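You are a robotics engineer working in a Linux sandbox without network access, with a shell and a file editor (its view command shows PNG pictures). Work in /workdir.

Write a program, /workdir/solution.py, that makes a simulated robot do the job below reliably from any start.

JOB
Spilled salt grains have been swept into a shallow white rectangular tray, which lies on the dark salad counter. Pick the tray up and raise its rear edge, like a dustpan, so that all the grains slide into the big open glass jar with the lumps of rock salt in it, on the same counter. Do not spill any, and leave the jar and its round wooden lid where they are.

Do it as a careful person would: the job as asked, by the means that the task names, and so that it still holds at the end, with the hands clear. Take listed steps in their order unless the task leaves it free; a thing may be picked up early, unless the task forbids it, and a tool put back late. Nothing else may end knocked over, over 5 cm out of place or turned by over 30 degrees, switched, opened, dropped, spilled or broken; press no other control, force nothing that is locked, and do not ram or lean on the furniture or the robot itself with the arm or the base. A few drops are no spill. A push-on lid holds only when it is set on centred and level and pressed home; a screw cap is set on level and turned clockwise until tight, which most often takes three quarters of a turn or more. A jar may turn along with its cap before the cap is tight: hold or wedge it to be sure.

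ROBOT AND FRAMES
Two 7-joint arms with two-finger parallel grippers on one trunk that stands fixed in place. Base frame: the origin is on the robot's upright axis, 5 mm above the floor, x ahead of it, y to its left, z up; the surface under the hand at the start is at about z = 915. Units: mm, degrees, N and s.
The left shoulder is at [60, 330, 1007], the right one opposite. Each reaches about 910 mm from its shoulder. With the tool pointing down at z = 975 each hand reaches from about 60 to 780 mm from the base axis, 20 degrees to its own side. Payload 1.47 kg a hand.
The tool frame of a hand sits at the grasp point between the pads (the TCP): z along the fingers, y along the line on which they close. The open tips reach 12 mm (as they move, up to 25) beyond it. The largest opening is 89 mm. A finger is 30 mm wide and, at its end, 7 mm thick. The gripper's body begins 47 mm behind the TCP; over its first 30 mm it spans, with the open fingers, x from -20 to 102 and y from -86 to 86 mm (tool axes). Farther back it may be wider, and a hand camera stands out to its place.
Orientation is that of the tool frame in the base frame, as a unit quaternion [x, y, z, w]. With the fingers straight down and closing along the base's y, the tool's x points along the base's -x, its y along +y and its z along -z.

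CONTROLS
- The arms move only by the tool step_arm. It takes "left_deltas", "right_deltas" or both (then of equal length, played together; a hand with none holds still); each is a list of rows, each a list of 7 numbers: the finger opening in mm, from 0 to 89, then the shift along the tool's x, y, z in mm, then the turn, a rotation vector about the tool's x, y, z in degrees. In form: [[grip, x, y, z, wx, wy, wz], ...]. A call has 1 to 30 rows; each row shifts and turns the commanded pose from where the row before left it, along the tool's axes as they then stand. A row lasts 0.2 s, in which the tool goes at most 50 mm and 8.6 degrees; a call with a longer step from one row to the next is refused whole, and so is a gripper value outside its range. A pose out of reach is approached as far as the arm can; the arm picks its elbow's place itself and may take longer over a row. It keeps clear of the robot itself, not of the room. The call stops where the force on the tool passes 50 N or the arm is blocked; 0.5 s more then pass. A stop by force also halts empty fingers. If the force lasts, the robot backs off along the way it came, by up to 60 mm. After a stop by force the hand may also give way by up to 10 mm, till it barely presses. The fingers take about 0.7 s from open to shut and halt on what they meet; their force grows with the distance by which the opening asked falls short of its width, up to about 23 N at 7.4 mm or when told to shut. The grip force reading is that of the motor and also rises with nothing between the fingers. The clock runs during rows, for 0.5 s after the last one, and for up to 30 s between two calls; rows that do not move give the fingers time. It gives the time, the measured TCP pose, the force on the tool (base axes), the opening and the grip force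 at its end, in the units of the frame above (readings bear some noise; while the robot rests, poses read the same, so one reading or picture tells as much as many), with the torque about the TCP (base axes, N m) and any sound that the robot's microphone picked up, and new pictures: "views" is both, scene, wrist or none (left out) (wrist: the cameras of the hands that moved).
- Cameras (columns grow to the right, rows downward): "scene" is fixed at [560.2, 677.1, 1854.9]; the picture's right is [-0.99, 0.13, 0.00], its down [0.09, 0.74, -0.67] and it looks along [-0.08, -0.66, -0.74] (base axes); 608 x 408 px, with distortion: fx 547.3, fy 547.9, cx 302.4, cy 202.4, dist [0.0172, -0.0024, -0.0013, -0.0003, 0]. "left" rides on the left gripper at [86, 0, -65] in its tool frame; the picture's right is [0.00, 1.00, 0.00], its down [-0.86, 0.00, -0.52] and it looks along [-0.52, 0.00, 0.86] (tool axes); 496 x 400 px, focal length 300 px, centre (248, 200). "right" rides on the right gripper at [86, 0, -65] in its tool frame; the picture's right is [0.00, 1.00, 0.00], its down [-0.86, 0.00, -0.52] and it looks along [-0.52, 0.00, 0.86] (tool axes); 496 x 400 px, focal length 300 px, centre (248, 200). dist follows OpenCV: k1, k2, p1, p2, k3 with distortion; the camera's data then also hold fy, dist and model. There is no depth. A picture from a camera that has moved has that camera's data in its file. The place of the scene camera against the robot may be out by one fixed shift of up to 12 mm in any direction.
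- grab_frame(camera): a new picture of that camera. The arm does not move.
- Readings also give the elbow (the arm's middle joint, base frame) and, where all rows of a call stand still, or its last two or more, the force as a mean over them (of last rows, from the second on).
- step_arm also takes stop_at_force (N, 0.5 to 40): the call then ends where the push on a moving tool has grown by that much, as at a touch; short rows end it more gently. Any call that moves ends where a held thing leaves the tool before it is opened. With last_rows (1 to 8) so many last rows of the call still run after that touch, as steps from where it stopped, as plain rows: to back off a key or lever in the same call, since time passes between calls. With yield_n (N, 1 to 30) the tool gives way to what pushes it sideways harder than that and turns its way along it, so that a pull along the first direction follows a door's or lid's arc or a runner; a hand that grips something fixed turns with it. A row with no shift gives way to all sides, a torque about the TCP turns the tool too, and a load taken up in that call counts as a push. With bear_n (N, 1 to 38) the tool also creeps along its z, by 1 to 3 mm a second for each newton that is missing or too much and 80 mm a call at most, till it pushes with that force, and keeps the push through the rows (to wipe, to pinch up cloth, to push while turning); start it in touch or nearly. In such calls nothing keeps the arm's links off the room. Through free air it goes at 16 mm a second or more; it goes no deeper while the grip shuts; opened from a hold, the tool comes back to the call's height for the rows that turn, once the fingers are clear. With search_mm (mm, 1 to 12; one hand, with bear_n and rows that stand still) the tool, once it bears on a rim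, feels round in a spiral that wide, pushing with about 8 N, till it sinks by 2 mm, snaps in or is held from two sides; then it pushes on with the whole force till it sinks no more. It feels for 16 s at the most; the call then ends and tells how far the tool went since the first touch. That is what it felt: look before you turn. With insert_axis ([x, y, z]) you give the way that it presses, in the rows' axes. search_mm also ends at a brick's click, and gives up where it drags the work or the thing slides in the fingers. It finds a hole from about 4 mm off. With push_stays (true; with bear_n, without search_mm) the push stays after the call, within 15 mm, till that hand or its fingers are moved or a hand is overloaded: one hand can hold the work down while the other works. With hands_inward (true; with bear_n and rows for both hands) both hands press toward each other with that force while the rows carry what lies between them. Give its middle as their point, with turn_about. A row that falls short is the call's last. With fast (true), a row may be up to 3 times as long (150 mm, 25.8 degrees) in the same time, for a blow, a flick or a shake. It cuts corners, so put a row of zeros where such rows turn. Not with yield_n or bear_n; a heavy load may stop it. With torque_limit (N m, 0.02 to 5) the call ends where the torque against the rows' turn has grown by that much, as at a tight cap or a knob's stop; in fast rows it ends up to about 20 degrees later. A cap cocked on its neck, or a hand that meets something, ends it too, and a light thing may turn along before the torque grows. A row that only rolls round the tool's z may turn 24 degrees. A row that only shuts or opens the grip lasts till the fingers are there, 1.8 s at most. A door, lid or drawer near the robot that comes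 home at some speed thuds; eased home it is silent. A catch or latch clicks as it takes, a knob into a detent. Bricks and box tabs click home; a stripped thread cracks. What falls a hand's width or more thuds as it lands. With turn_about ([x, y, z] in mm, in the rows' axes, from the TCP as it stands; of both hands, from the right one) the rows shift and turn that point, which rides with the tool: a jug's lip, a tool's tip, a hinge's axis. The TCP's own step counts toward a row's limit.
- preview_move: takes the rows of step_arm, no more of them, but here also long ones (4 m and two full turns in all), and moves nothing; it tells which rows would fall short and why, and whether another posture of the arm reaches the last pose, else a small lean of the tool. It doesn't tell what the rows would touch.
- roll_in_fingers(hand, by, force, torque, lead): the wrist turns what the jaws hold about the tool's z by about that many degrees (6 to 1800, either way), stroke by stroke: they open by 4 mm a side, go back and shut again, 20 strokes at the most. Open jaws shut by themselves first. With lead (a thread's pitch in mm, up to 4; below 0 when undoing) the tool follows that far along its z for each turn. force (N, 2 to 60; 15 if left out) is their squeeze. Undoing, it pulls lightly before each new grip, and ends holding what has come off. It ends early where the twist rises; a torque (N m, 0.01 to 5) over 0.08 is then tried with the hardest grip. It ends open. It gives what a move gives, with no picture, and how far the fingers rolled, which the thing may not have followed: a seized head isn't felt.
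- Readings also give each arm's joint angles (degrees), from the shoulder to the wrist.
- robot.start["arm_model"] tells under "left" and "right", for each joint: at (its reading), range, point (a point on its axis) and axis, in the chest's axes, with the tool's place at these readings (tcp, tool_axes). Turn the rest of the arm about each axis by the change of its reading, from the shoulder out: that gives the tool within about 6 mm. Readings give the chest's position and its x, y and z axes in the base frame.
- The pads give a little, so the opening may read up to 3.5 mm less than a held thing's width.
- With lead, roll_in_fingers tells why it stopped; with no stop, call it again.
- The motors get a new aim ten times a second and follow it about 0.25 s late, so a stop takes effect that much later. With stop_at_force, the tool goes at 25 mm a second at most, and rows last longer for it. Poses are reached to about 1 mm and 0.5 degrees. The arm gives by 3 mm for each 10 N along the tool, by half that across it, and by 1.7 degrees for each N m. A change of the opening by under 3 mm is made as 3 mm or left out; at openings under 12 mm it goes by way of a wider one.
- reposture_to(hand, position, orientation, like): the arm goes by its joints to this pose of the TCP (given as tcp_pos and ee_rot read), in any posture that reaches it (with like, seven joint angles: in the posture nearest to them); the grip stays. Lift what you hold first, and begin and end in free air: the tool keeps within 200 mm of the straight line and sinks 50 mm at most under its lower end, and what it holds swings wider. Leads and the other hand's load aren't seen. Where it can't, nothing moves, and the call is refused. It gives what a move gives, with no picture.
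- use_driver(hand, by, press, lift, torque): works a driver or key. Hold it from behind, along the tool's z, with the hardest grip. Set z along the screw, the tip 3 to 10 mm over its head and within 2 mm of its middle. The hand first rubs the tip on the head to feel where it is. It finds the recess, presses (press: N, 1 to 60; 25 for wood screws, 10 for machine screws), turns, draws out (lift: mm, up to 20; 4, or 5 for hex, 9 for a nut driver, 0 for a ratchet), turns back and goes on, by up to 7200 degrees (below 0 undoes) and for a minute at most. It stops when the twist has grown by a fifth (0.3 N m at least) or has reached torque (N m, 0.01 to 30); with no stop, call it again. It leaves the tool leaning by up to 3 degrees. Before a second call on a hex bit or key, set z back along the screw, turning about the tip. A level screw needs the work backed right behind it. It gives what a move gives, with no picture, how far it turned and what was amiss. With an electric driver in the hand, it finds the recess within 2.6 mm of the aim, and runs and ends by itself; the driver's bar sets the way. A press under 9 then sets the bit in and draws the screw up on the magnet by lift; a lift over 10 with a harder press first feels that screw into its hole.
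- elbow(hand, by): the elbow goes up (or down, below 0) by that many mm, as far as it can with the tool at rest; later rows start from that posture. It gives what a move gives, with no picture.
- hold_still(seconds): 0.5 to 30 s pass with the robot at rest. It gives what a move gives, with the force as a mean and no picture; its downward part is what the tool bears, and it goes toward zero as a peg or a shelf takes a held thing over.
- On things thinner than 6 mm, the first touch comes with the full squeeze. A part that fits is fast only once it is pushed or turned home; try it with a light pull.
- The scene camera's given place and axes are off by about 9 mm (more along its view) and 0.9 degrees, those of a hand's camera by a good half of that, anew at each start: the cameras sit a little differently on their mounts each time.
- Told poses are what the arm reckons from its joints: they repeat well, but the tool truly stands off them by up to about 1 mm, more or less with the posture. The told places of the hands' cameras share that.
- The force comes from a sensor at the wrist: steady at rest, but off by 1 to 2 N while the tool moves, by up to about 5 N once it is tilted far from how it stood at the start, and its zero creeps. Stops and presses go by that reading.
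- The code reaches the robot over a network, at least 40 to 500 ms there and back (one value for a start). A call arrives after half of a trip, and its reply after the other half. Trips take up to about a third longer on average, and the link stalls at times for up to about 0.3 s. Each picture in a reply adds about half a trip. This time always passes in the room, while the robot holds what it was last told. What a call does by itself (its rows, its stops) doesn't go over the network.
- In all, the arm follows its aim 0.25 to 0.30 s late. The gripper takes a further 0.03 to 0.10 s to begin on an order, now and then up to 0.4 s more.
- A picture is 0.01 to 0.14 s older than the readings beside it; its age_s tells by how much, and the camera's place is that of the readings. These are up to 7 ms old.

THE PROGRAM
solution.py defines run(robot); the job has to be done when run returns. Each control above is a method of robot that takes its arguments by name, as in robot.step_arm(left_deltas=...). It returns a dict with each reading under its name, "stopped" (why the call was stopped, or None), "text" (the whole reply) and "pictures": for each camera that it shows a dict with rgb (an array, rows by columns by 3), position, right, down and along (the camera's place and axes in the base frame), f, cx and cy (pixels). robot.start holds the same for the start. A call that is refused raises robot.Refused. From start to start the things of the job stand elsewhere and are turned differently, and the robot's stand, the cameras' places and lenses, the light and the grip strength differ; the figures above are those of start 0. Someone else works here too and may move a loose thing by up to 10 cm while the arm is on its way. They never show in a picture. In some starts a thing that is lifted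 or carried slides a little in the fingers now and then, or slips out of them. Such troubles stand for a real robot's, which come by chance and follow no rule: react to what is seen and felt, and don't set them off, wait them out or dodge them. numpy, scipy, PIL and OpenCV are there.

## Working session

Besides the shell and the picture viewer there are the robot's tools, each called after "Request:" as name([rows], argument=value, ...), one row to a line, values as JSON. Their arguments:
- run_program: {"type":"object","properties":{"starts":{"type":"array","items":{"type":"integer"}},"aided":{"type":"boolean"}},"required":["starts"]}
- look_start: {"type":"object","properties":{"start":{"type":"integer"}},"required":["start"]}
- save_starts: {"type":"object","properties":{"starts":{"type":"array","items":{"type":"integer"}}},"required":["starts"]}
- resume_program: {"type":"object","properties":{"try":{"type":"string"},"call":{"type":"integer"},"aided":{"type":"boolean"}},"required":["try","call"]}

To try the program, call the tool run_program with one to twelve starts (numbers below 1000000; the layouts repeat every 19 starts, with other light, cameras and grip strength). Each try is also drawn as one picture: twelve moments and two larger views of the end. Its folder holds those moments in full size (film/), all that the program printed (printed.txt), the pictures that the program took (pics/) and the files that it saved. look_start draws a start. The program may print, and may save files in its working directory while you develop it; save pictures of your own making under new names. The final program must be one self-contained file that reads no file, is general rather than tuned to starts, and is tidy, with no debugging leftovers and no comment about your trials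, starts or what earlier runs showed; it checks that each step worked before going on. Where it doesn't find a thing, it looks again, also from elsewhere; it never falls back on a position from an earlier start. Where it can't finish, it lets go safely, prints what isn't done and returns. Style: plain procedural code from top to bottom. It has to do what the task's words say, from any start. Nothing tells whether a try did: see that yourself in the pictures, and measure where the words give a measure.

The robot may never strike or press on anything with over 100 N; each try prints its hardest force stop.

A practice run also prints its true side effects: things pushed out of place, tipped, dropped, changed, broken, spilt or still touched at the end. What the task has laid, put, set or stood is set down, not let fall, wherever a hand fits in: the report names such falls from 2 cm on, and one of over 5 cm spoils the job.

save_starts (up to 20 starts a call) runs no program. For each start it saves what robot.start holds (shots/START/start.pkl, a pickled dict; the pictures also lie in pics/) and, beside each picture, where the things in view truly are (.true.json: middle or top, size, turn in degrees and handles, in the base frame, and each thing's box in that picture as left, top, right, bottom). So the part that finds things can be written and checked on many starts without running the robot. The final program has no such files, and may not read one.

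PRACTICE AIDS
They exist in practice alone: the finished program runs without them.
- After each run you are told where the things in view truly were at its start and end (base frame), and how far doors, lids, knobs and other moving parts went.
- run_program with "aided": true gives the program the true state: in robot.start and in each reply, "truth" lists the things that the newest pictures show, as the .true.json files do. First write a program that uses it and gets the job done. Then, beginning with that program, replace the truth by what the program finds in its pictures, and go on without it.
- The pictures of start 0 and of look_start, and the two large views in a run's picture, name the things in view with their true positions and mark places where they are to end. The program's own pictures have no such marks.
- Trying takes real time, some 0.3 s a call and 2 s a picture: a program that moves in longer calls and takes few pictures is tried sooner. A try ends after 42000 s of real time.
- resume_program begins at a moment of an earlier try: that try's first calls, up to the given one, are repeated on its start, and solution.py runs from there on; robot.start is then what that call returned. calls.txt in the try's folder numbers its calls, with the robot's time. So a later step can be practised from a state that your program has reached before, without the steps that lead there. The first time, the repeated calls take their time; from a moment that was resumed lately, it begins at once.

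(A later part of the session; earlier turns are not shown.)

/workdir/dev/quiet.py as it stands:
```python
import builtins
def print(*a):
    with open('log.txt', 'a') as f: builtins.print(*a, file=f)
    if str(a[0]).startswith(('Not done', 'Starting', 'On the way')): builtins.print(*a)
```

View /workdir/dev/v.png

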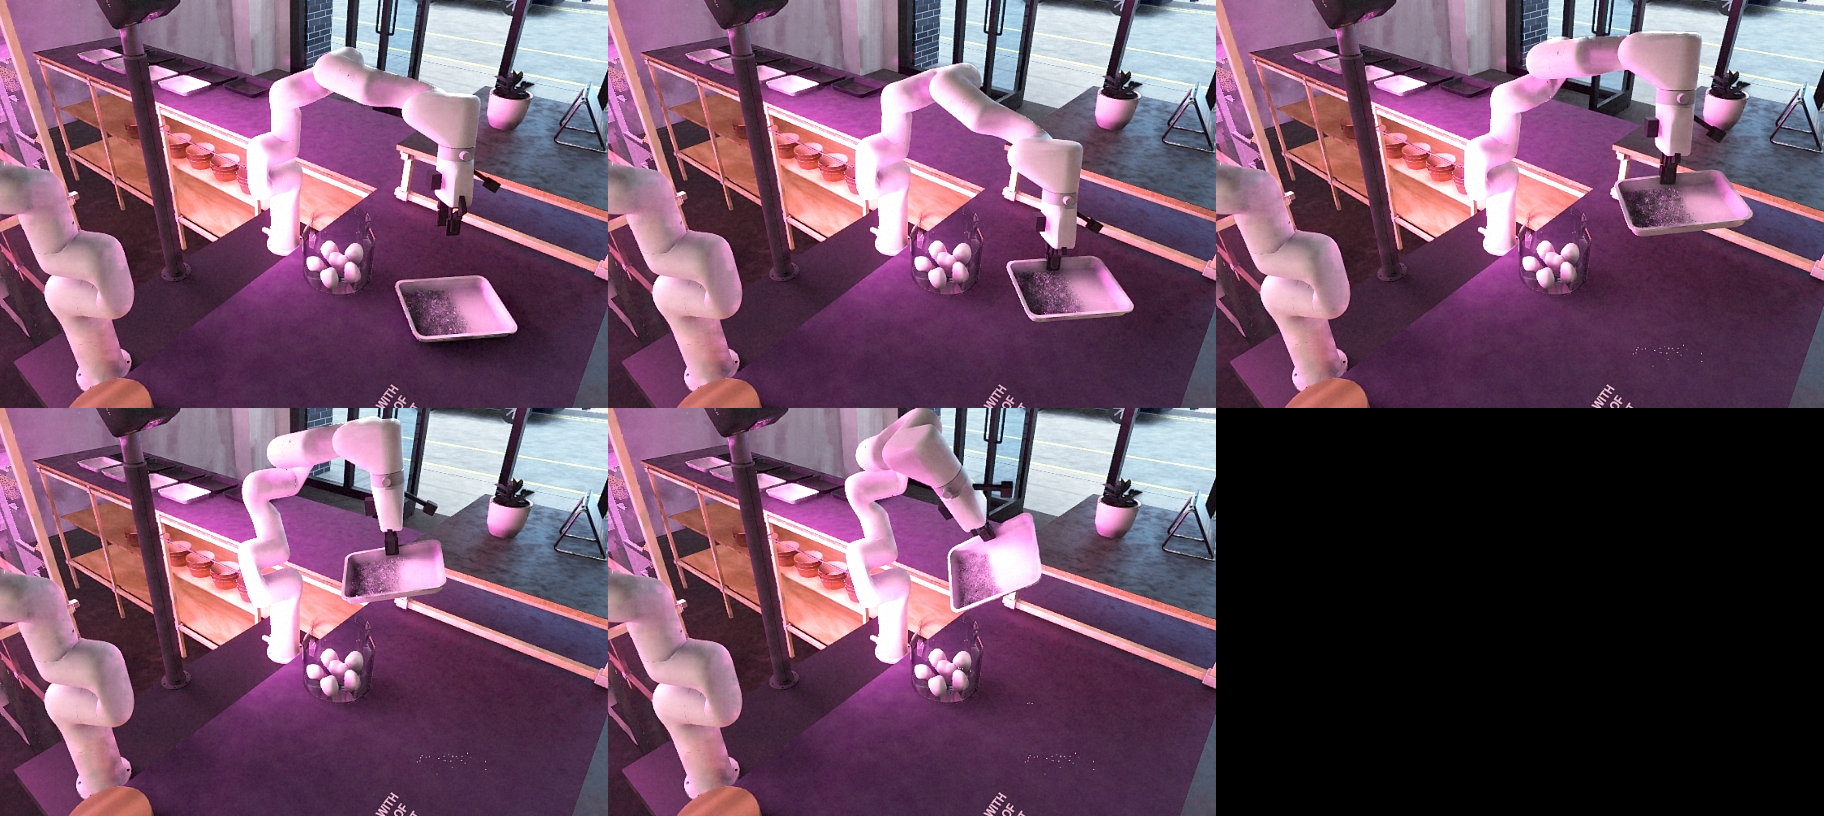

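```bash
cd /workdir && ls -la runs/031_start3806; cp dev/main.py dev/main_v5.py; cat dev/t_spill3.py; cat dev/logs.sh; python3 dev/t_spill3.py 4 runs/031_*; cat dev/main.py dev/wrap.py dev/quiet.py > solution.py
```

```text
total 1828
drwxr-xr-x   4 agent agent    4096 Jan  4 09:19 .
drwxr-xr-x 110 agent agent    4096 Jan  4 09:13 ..
-rw-r--r--   1 agent agent    1383 Jan  1  1970 calls.txt
drwxr-xr-x   2 agent agent    4096 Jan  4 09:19 film
-rw-r--r--   1 agent agent 1805783 Jan  1  1970 film.png
drwxr-xr-x   2 agent agent    4096 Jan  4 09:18 pics
-rw-r--r--   1 agent agent      67 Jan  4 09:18 printed.txt
-rw-r--r--   1 agent agent   39456 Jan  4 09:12 solution.py
import sys
__name__ = 'x'
exec(open('dev/t_spill2.py').read())
ims = []
for d in sys.argv[2:]:
    n = int(d.split('start')[-1])
    tr = json.load(open(f'shots/{n % 19}/pics/000_scene.true.json')); tr = tr if isinstance(tr, list) else tr['things']
    T, J = [[t for t in tr if k in t['name']][0] for k in ('tray', 'big salt')]
    world = dict(counter=T['foot_top_z'][0], tray=np.array(T['centre'][:2]), jar=np.array(J['centre'][:2]))
    b, a, t = pair(d)
    print(n, find_spill(b, a, world).sum(), end='; ')
    im = a['rgb'][20:370, 63:433, ::-1].copy()
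    im[-96:, -120:] = cv2.resize(t['rgb'][80:320, 98:398, ::-1], (120, 96), interpolation=cv2.INTER_AREA)
    cv2.putText(im, str(n), (4, 16), 0, 0.55, (0, 255, 255), 1)
    ims.append(im)
cols = int(sys.argv[1])
ims += [0 * ims[0]] * (-len(ims) % cols)
cv2.imwrite('dev/v.png', np.vstack([np.hstack(ims[k:k + cols]) for k in range(0, len(ims), cols)]))
for d in "$@"; do echo -n "${d#*start}: "; grep -h -E "slide|STOP|REFUSED|REACH|PREVIEW|jar_in_place|TRUE MOVE|turning|spill" $d/log.txt | sed -E 's/ +/ /g; s/slide t [0-9.]+//; s/ w [23]\.[0-9]//; s/\.( |\])/\1/g; s/turning //' | cut -c1-60 | tr '\n' '|'; echo; done
3800 5; 3801 12; 3802 1; 3803 5; 3804 0; 3805 0; 3806 18; 3807 0; 3808 0; 3809 2; 
```

View /workdir/dev/v.png

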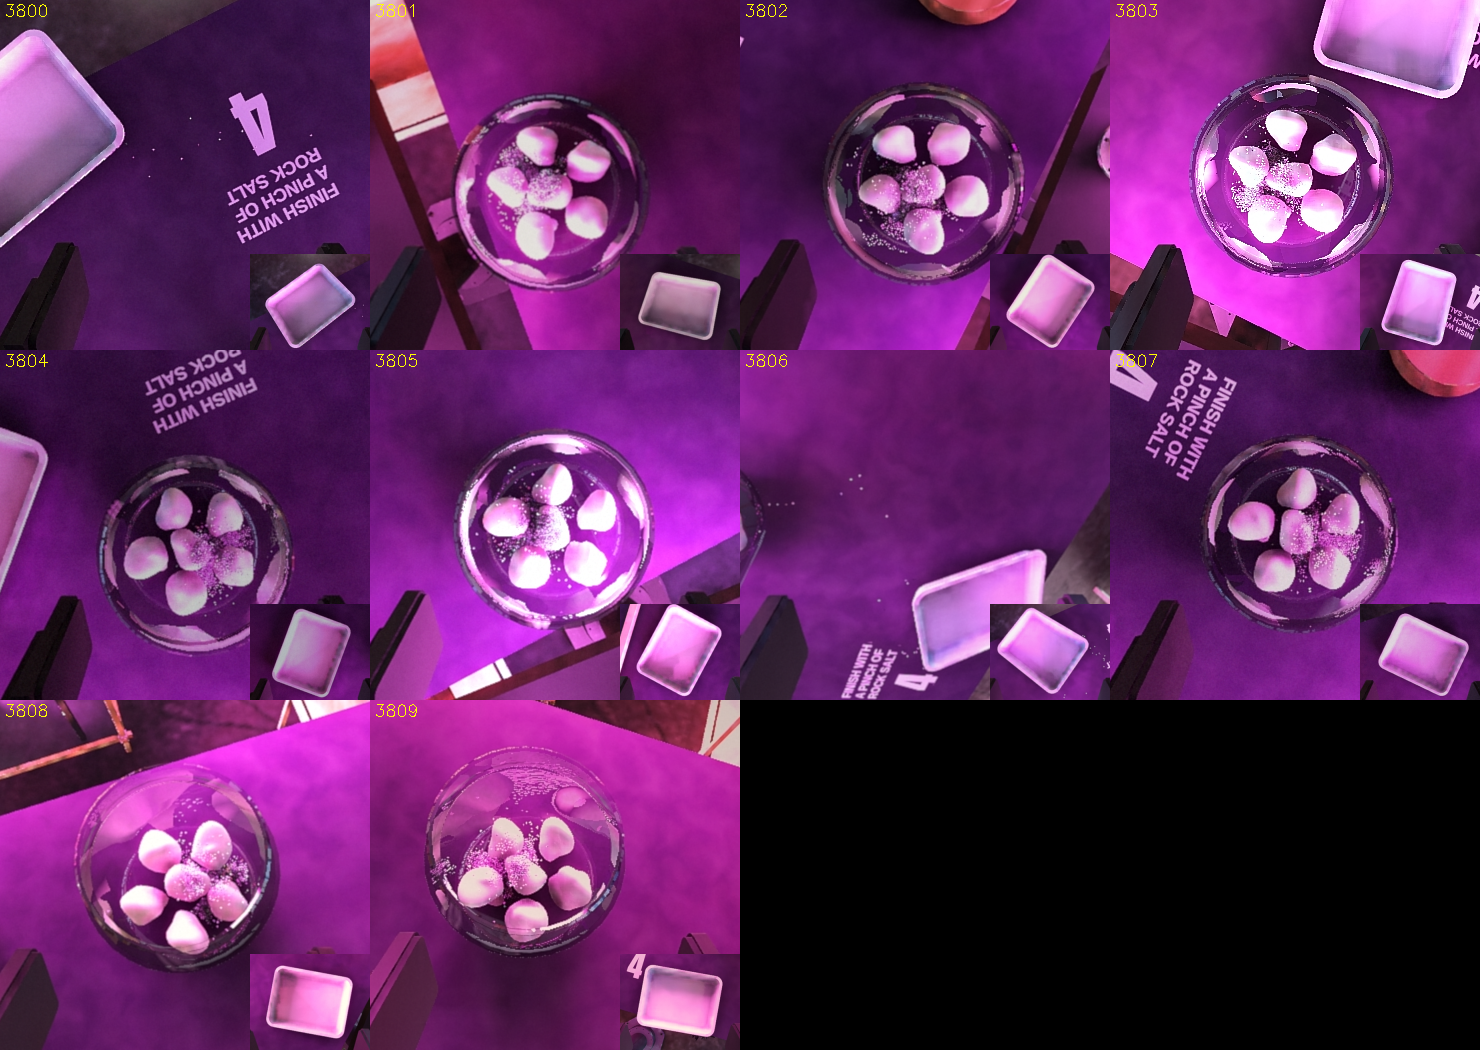

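Request:
run_program(starts=[3806,3800], aided=true)

```text
start 3806: the program ran to its end; ended at 130 s after 66 calls; force stops 0; side effects: none; picture: runs/032_start3806/film.png
truly, at the start (base frame, mm): shallow salad tray middle [670.0, 228.0, 927.0], turned 46.0 degrees; big salt jar middle [390.0, 162.0, 1001.0], turned 0.0 degrees; wooden jar lid middle [330.0, -426.0, 934.0], turned 91.0 degrees; rock salt lump middle [346.0, 190.0, 946.0], turned 99.0 degrees; rock salt lump middle [350.0, 127.0, 946.0], turned 150.0 degrees; rock salt lump middle [389.0, 163.0, 946.0], turned -111.0 degrees; rock salt lump middle [405.0, 214.0, 946.0], turned 50.0 degrees
truly, at the end (base frame, mm): shallow salad tray middle [668.0, 222.0, 927.0], turned 46.0 degrees; big salt jar middle [390.0, 162.0, 1001.0], turned 0.0 degrees; rock salt lump middle [442.0, 163.0, 946.0], turned 0.0 degrees; rock salt lump middle [405.0, 214.0, 946.0], turned 50.0 degrees; rock salt lump middle [389.0, 163.0, 946.0], turned -111.0 degrees; rock salt lump middle [403.0, 114.0, 946.0], turned -160.0 degrees; rock salt lump middle [346.0, 190.0, 946.0], turned 99.0 degrees; rock salt lump middle [350.0, 127.0, 946.0], turned 150.0 degrees; wooden jar lid middle [330.0, -426.0, 934.0], turned 91.0 degrees

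start 3800: the program ran to its end; ended at 121 s after 67 calls; force stops 0; side effects: none; picture: runs/032_start3800/film.png
truly, at the start (base frame, mm): shallow salad tray middle [765.0, 84.0, 929.0], turned -127.0 degrees; big salt jar middle [428.0, 95.0, 1002.0], turned 174.0 degrees; rock salt lump middle [375.0, 100.0, 948.0], turned 174.0 degrees; rock salt lump middle [418.0, 146.0, 948.0], turned 14.0 degrees; rock salt lump middle [406.0, 46.0, 948.0], turned -136.0 degrees; rock salt lump middle [428.0, 95.0, 948.0], turned 64.0 degrees
truly, at the end (base frame, mm): shallow salad tray middle [773.0, 87.0, 929.0], turned -128.0 degrees; big salt jar middle [428.0, 95.0, 1002.0], turned 174.0 degrees; rock salt lump middle [474.0, 120.0, 948.0], turned -36.0 degrees; rock salt lump middle [467.0, 59.0, 948.0], turned -86.0 degrees; rock salt lump middle [428.0, 95.0, 948.0], turned 64.0 degrees; rock salt lump middle [418.0, 146.0, 948.0], turned 14.0 degrees; rock salt lump middle [406.0, 46.0, 948.0], turned -136.0 degrees; rock salt lump middle [375.0, 100.0, 948.0], turned 174.0 degrees
```

```bash
cd /workdir && cp dev/main.py solution.py; for d in runs/032_*; do echo $d; cat $d/log.txt; done; cat shots/6/pics/000_scene.true.json | head -c 1500; python3 - <<'EOF'
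import cv2,numpy as np,glob
ims=[]
for d in ('runs/032_start3806','runs/032_start3800','runs/031_start3800'):
    fs=sorted(glob.glob(d+'/pics/*_scene.png'))[-3:]
    ims.append(np.hstack([(255*(cv2.imread(f)/255.)**0.8).astype(np.uint8) for f in fs]))
cv2.imwrite('dev/v.png',np.vstack(ims))
EOF
```

```text
runs/032_start3800
plan left 2.0 ('+y', 0, 0, 1)
plan right 3.5 ('-x', 0.5, -15, 1)
seek find_tray left [-1.3 -2. ] yaw -0.4 scale 0.989 t 10.5
mount [-3.7 -0.2 -0.9  0.  -0.1 -0.1] n 5 miss 0.7 z err -0.9
seek find_tray left [0.4 1.6] yaw -0.4 scale 0.996 t 33.2
grains 3127
seek find_jar left [-0.5  0. ]  t 36.2
plan left 1.9 ('+y', 0, 0, -1)
  shut w 2.8 25.0
pinch [ 0.7  0.  -0.3] [0.1, -0.1, -0.1] t 52.2
turning -0.58
turning -0.46
turning -0.56
  slide t 68.5 [ 3. -1.  5.] tilt 46 46 h 365 w 2.8
turning -0.29
  slide t 76.1 [ 6. -1.  8.] tilt 75 75 h 382 w 2.8
  slide t 96.0 [ 7. -1. 12.] tilt 6 6 h 341 w 2.8
  slide t 100.7 [ 7. -1. 20.] tilt 2 1 h 91 w 3.2
down [ 1.2  0.2 16.6] t 106.0
spill 1
seek find_tray left [0.4 1.4] yaw 0.4 scale 0.995 t 120.9
grains 0
The grains are in the jar, and the empty tray lies on the counter.
runs/032_start3806
plan left 1.9 ('+y', 0, 0, 1)
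plan right 3.8 ('-y', 0, -40, 1)
seek find_tray left [-1.1 -3.3] yaw 0.1 scale 1.023 t 11.0
mount [-1.9  0.7  7.6  0.  -0.1  0. ] n 5 miss 0.8 z err 1.6
seek find_tray left [-0.5 -1.3] yaw 0.0 scale 1.002 t 37.2
grains 1188
seek find_jar left [-2.5  0.5]  t 40.7
plan left 1.5 ('+y', 0, 0, -1)
  shut w 2.8 24.5
pinch [-1.   0.6 -0.6] [-0.5, -0.4, 0.1] t 60.2
turning -0.61
turning -0.46
  slide t 72.2 [-1.  0.  5.] tilt 16 15 h 322 w 2.8
turning -0.50
turning -0.59
  slide t 92.2 [-2.  3.  6.] tilt 104 104 h 374 w 2.8
  slide t 106.1 [-11.   0.  11.] tilt 2 2 h 326 w 2.8
down [ 1.6  0.4 11.4] t 114.9
spill 0
seek find_tray left [-0.3 -1.7] yaw 0.1 scale 1.002 t 129.6
grains 0
The grains are in the jar, and the empty tray lies on the counter.
{"time_s": 0.0, "things": [{"name": "shallow salad tray", "centre": [670.0, 228.0, 927.0], "size": [220.0, 170.0, 28.0], "yaw": 46.0, "tilt": 0, "foot_top_z": [913.0, 941.0], "box": [374, 268, 496, 340]}, {"name": "big salt jar", "centre": [390.0, 162.0, 1001.0], "size": [176.0, 176.0, 175.0], "yaw": 0.0, "tilt": 0, "foot_top_z": [913.0, 1088.0], "box": [276, 206, 352, 303]}, {"name": "wooden jar lid", "centre": [330.0, -426.0, 934.0], "size": [148.0, 148.0, 42.0], "yaw": 91.0, "tilt": 0, "foot_top_z": [913.0, 955.0]}, {"name": "rock salt lump", "centre": [346.0, 190.0, 946.0], "size": [46.0, 47.0, 54.0], "yaw": 99.0, "tilt": 0, "foot_top_z": [919.0, 973.0], "box": [295, 246, 314, 270]}, {"name": "rock salt lump", "centre": [350.0, 127.0, 946.0], "size": [46.0, 47.0, 54.0], "yaw": 150.0, "tilt": 0, "foot_top_z": [919.0, 973.0], "box": [282, 264, 303, 279]}, {"name": "rock salt lump", "centre": [389.0, 163.0, 946.0], "size": [46.0, 47.0, 54.0], "yaw": -111.0, "tilt": 0, "foot_top_z": [919.0, 973.0], "box": [305, 257, 325, 280]}, {"name":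 "rock salt lump", "centre": [405.0, 214.0, 946.0], "size": [46.0, 47.0, 54.0], "yaw": 50.0, "tilt": 0, "foot_top_z": [919.0, 973.0], "box": [320, 246, 339, 269]}, {"name": "rock salt lump", "centre": [403.0, 114.0, 946.0], "size": [46.0, 47.0, 54.0], "yaw": -160.0, "tilt": 0, "foot_top_z": [919.0, 973.0], "box": [298, 274, 317, 296]}, {"name": "rock salt lump", "centre": [442.0, 163.0, 946.0], "size": [46.0, 47.0, 54.0], "yaw": 0.0, "tilt": 0,
```

View /workdir/dev/v.png

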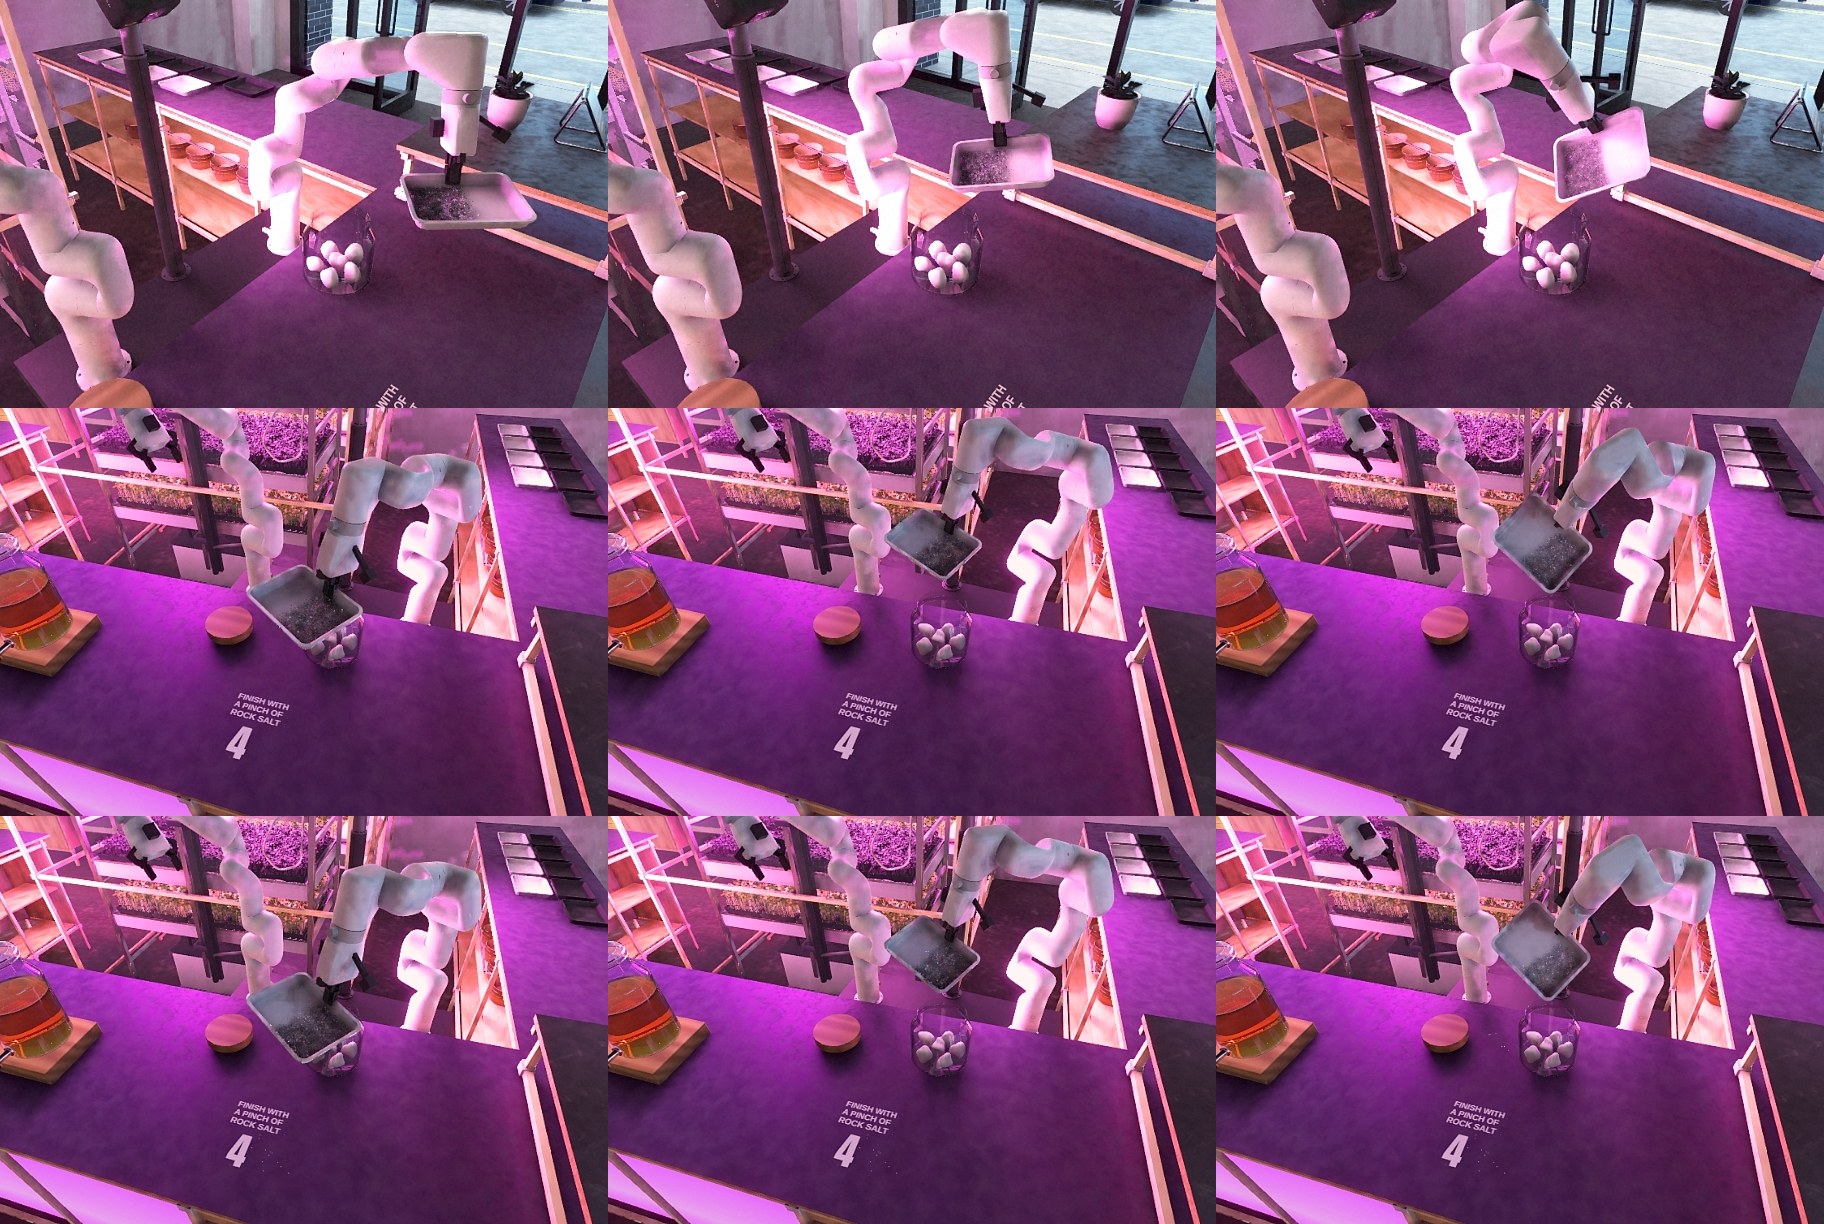

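```bash
cd /workdir && cat > solution.py <<'EOF'
import numpy as np
from scipy.spatial.transform import Rotation as Rot
def run(robot):
    r = robot.grab_frame(camera='left')
    s = robot.hold_still(seconds=0.5)
    T = [t for t in r['truth'] if 'tray' in t['name']][0]
    p, R = np.array(s['left_tcp_pos']), Rot.from_quat(s['left_ee_rot']).as_matrix()
    print(T, (R.T @ (T['centre'] - p)).round(1), s['left_grip_width'], s['left_wrist_force'], s['left_moment'])
    raise SystemExit
EOF
```

```text
(no output)
```

Request:
resume_program(try="031_start3806", call=35, aided=true)

```text
start 3806: the program ran to its end; ended at 62 s after 2 calls; force stops 0; side effects: pan is still touched; picture: runs/033_start3806/film.png
truly, at the start (base frame, mm): shallow salad tray middle [670.0, 228.0, 927.0], turned 46.0 degrees; big salt jar middle [390.0, 162.0, 1001.0], turned 0.0 degrees; wooden jar lid middle [330.0, -426.0, 934.0], turned 91.0 degrees; rock salt lump middle [346.0, 190.0, 946.0], turned 99.0 degrees; rock salt lump middle [350.0, 127.0, 946.0], turned 150.0 degrees; rock salt lump middle [389.0, 163.0, 946.0], turned -111.0 degrees; rock salt lump middle [405.0, 214.0, 946.0], turned 50.0 degrees
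truly, at the end (base frame, mm): shallow salad tray middle [670.0, 229.0, 989.0], turned 46.0 degrees; big salt jar middle [390.0, 162.0, 1001.0], turned 0.0 degrees; rock salt lump middle [442.0, 163.0, 946.0], turned 0.0 degrees; rock salt lump middle [405.0, 214.0, 946.0], turned 50.0 degrees; rock salt lump middle [389.0, 163.0, 946.0], turned -111.0 degrees; rock salt lump middle [403.0, 114.0, 946.0], turned -160.0 degrees; rock salt lump middle [346.0, 190.0, 946.0], turned 99.0 degrees; rock salt lump middle [350.0, 127.0, 946.0], turned 150.0 degrees; wooden jar lid middle [330.0, -426.0, 934.0], turned 91.0 degrees
{'name': 'shallow salad tray', 'centre': [670.0, 229.0, 989.0], 'size': [220.0, 170.0, 28.0], 'yaw': 46.0, 'tilt': 0, 'foot_top_z': [975.0, 1004.0]} [ 2.1 77.  33. ] 2.8 [-0.2, -0.3, -2.3] [0.14, 0.04, 0.01]
```

Request:
resume_program(try="031_start3806", call=38, aided=true)

```text
start 3806: the program ran to its end; ended at 67 s after 2 calls; force stops 0; side effects: pan is still touched; picture: runs/034_start3806/film.png
truly, at the start (base frame, mm): shallow salad tray middle [670.0, 228.0, 927.0], turned 46.0 degrees; big salt jar middle [390.0, 162.0, 1001.0], turned 0.0 degrees; wooden jar lid middle [330.0, -426.0, 934.0], turned 91.0 degrees; rock salt lump middle [346.0, 190.0, 946.0], turned 99.0 degrees; rock salt lump middle [350.0, 127.0, 946.0], turned 150.0 degrees; rock salt lump middle [389.0, 163.0, 946.0], turned -111.0 degrees; rock salt lump middle [405.0, 214.0, 946.0], turned 50.0 degrees
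truly, at the end (base frame, mm): shallow salad tray middle [634.0, 237.0, 1190.0], turned 41.0 degrees; big salt jar middle [390.0, 162.0, 1001.0], turned 0.0 degrees; rock salt lump middle [442.0, 163.0, 946.0], turned 0.0 degrees; rock salt lump middle [405.0, 214.0, 946.0], turned 50.0 degrees; rock salt lump middle [389.0, 163.0, 946.0], turned -111.0 degrees; rock salt lump middle [403.0, 114.0, 946.0], turned -160.0 degrees; rock salt lump middle [346.0, 190.0, 946.0], turned 99.0 degrees; rock salt lump middle [350.0, 127.0, 946.0], turned 150.0 degrees; wooden jar lid middle [330.0, -426.0, 934.0], turned 91.0 degrees
{'name': 'shallow salad tray', 'centre': [634.0, 237.0, 1190.0], 'size': [220.0, 170.0, 28.0], 'yaw': 41.0, 'tilt': 10, 'foot_top_z': [1154.0, 1225.0]} [ 3.5 76.7 47.6] 3.1 [-0.1, -0.4, -2.1] [0.17, 0.05, 0.01]
```

Request:
resume_program(try="031_start3806", call=44, aided=true)

```text
start 3806: the program ran to its end; ended at 76 s after 2 calls; force stops 0; side effects: pan tipped; pan is still touched; picture: runs/035_start3806/film.png
truly, at the start (base frame, mm): shallow salad tray middle [670.0, 228.0, 927.0], turned 46.0 degrees; big salt jar middle [390.0, 162.0, 1001.0], turned 0.0 degrees; wooden jar lid middle [330.0, -426.0, 934.0], turned 91.0 degrees; rock salt lump middle [346.0, 190.0, 946.0], turned 99.0 degrees; rock salt lump middle [350.0, 127.0, 946.0], turned 150.0 degrees; rock salt lump middle [389.0, 163.0, 946.0], turned -111.0 degrees; rock salt lump middle [405.0, 214.0, 946.0], turned 50.0 degrees
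truly, at the end (base frame, mm): shallow salad tray middle [436.0, 262.0, 1222.0], turned 17.0 degrees; big salt jar middle [390.0, 162.0, 1001.0], turned 0.0 degrees; rock salt lump middle [405.0, 214.0, 946.0], turned 50.0 degrees; rock salt lump middle [346.0, 190.0, 946.0], turned 99.0 degrees; rock salt lump middle [389.0, 163.0, 946.0], turned -111.0 degrees; rock salt lump middle [442.0, 163.0, 946.0], turned 0.0 degrees; rock salt lump middle [350.0, 127.0, 946.0], turned 150.0 degrees; rock salt lump middle [403.0, 114.0, 946.0], turned -160.0 degrees; wooden jar lid middle [330.0, -426.0, 934.0], turned 91.0 degrees
{'name': 'shallow salad tray', 'centre': [436.0, 262.0, 1222.0], 'size': [220.0, 170.0, 28.0], 'yaw': 17.0, 'tilt': 51, 'foot_top_z': [1105.0, 1339.0]} [ 2.  78.2 44.7] 2.8 [0.3, -0.3, -1.9] [0.11, 0.08, 0.03]
```

```bash
cd /workdir && cp dev/main.py solution.py; ls runs/03[345]_start3806/pics/*.png; python3 - <<'EOF'
import cv2,numpy as np,glob
ims=[];sc=[]
for k in (33,34,35):
    f=sorted(glob.glob(f'runs/0{k}_start3806/pics/*_left.png'))[-1]
    ims.append(cv2.resize(cv2.imread(f),None,fx=1.3,fy=1.3,interpolation=cv2.INTER_CUBIC))
    f=sorted(glob.glob(f'runs/0{k}_start3806/film/*.png'))[-1]
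    sc.append(cv2.resize(cv2.imread(f),(ims[-1].shape[1],403)))
cv2.imwrite('dev/v.png',np.vstack([np.hstack(ims),np.hstack(sc)]))
EOF
```

```text
runs/033_start3806/pics/044_right.png
runs/033_start3806/pics/045_left.png
runs/034_start3806/pics/048_right.png
runs/034_start3806/pics/050_left.png
runs/035_start3806/pics/057_right.png
runs/035_start3806/pics/058_left.png
```

View /workdir/dev/v.png

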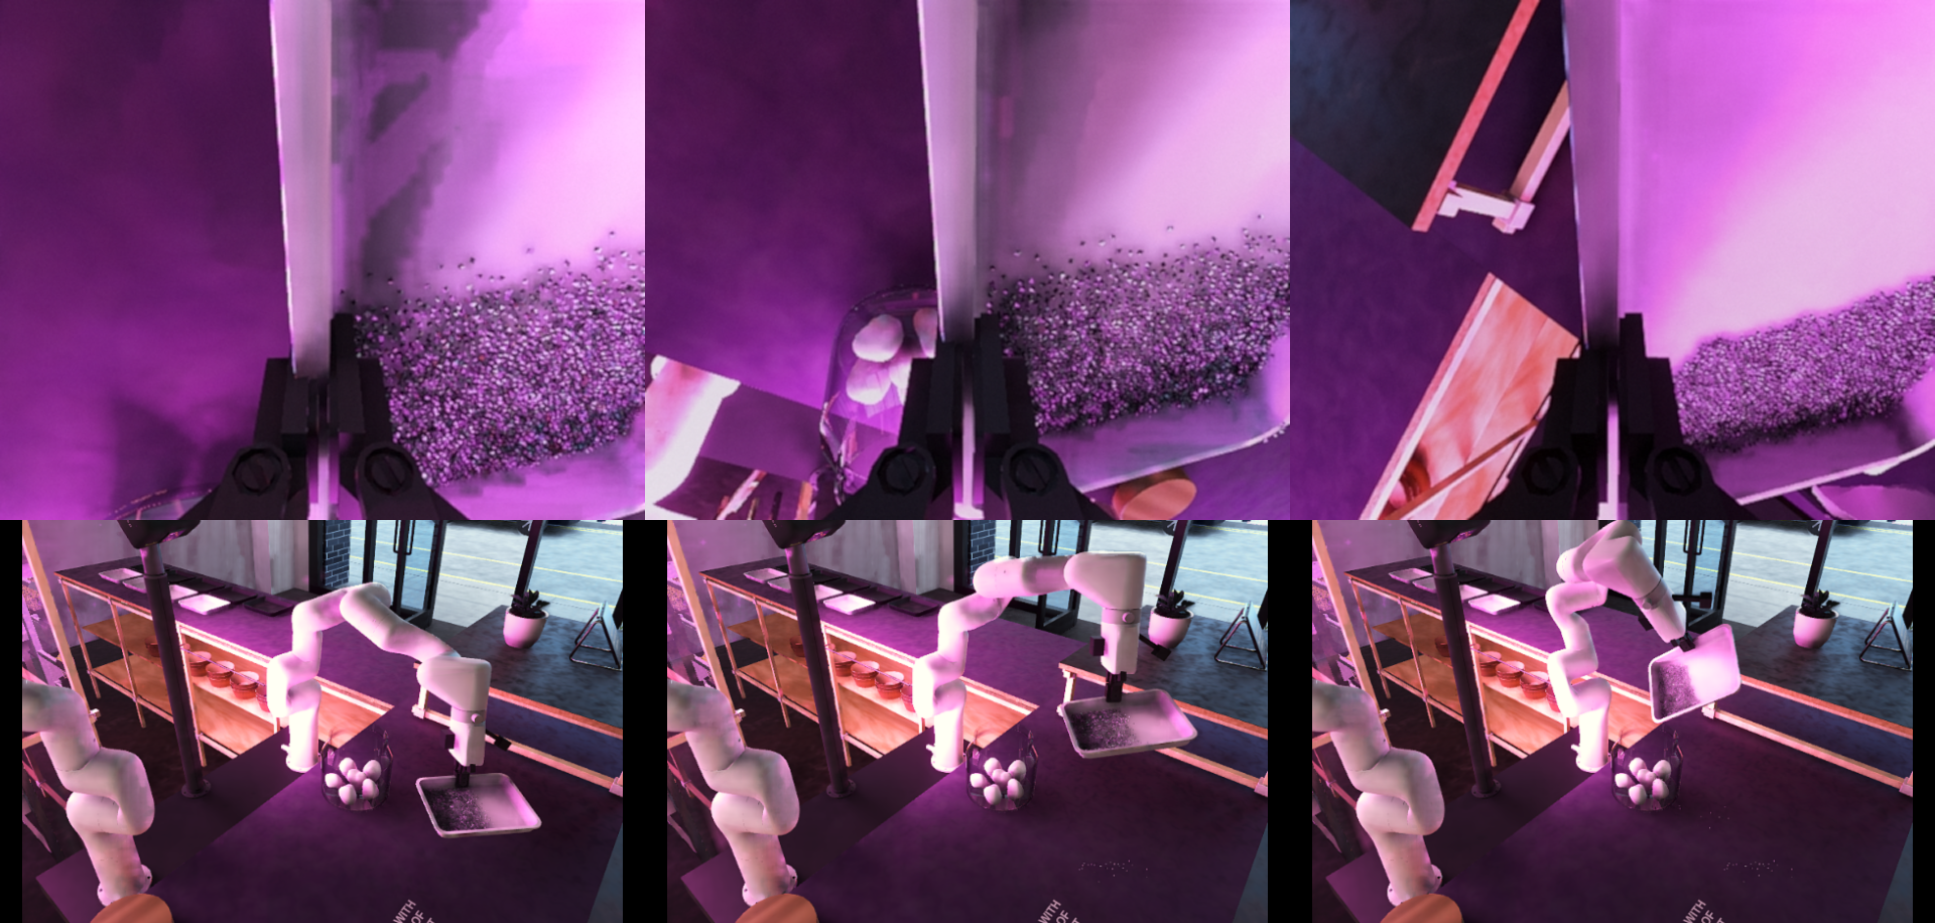

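```bash
cd /workdir && cat > solution.py <<'EOF'
import numpy as np
def run(robot):
    for k in range(22):
        r = robot.grab_frame(camera='right')
        T = [t for t in r['truth'] if 'tray' in t['name']]
        print(r.get('time_s'), T and (T[0]['centre'], T[0]['yaw'], T[0]['tilt'], T[0]['foot_top_z']))
        if k > 8: robot.hold_still(seconds=3)
EOF
```

```text
(no output)
```

Request:
resume_program(try="031_start3806", call=56, aided=true)

```text
start 3806: the program ran to its end; ended at 172 s after 35 calls; force stops 0; side effects: none; picture: runs/036_start3806/film.png
truly, at the start (base frame, mm): shallow salad tray middle [670.0, 228.0, 927.0], turned 46.0 degrees; big salt jar middle [390.0, 162.0, 1001.0], turned 0.0 degrees; wooden jar lid middle [330.0, -426.0, 934.0], turned 91.0 degrees; rock salt lump middle [346.0, 190.0, 946.0], turned 99.0 degrees; rock salt lump middle [350.0, 127.0, 946.0], turned 150.0 degrees; rock salt lump middle [389.0, 163.0, 946.0], turned -111.0 degrees; rock salt lump middle [405.0, 214.0, 946.0], turned 50.0 degrees
truly, at the end (base frame, mm): shallow salad tray middle [902.0, 428.0, 927.0], turned 7.0 degrees; big salt jar middle [390.0, 162.0, 1001.0], turned 0.0 degrees; rock salt lump middle [442.0, 163.0, 946.0], turned 0.0 degrees; rock salt lump middle [405.0, 214.0, 946.0], turned 50.0 degrees; rock salt lump middle [389.0, 163.0, 946.0], turned -111.0 degrees; rock salt lump middle [403.0, 114.0, 946.0], turned -160.0 degrees; rock salt lump middle [346.0, 190.0, 946.0], turned 99.0 degrees; rock salt lump middle [350.0, 127.0, 946.0], turned 150.0 degrees; wooden jar lid middle [330.0, -426.0, 934.0], turned 91.0 degrees
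None ([695.0, 234.0, 941.0], 52.0, 8, [913.0, 969.0])
None ([702.0, 243.0, 958.0], 52.0, 17, [912.0, 1004.0])
None ([704.0, 246.0, 951.0], 52.0, 14, [912.0, 991.0])
None ([707.0, 250.0, 944.0], 51.0, 9, [913.0, 975.0])
None ([710.0, 255.0, 947.0], 51.0, 11, [912.0, 982.0])
None ([712.0, 259.0, 943.0], 51.0, 8, [913.0, 973.0])
None ([713.0, 262.0, 942.0], 50.0, 8, [913.0, 970.0])
None ([714.0, 265.0, 944.0], 50.0, 9, [913.0, 976.0])
None ([714.0, 268.0, 946.0], 48.0, 10, [912.0, 979.0])
None ([714.0, 272.0, 949.0], 47.0, 12, [912.0, 986.0])
None ([733.0, 310.0, 929.0], 39.0, 1, [913.0, 946.0])
None ([768.0, 349.0, 946.0], 32.0, 10, [912.0, 980.0])
None ([791.0, 381.0, 931.0], 22.0, 2, [913.0, 949.0])
None ([821.0, 408.0, 940.0], 14.0, 7, [913.0, 966.0])
None ([870.0, 426.0, 928.0], 7.0, 1, [913.0, 943.0])
None ([902.0, 428.0, 927.0], 7.0, 0, [913.0, 941.0])
None ([902.0, 428.0, 927.0], 7.0, 0, [913.0, 941.0])
None ([902.0, 428.0, 927.0], 7.0, 0, [913.0, 941.0])
None ([902.0, 428.0, 927.0], 7.0, 0, [913.0, 941.0])
None ([902.0, 428.0, 927.0], 7.0, 0, [913.0, 941.0])
None ([902.0, 428.0, 927.0], 7.0, 0, [913.0, 941.0])
None ([902.0, 428.0, 927.0], 7.0, 0, [913.0, 941.0])
```

```bash
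cd /workdir && cp dev/main.py solution.py; ls runs/036_start3806/film; python3 - <<'EOF'
import cv2,numpy as np,glob
fs=sorted(glob.glob('runs/036_start3806/pics/*_right.png'))
print(len(fs))
ims=[cv2.resize((255*(cv2.imread(f)[100:250,0:260][::-1,::-1]/255.)**0.7).astype(np.uint8),None,fx=2.4,fy=2.4,interpolation=cv2.INTER_CUBIC) for f in [fs[i] for i in (0,2,5,9,11,12,13,14,-1)]]
cv2.imwrite('dev/v.png',np.vstack([np.hstack(ims[k:k+3]) for k in (0,3,6)]))
EOF
```

```text
00_74s.png
01_82s.png
02_89s.png
03_102s.png
04_110s.png
05_117s.png
06_124s.png
07_132s.png
08_140s.png
09_156s.png
10_164s.png
11_172s.png
22
```

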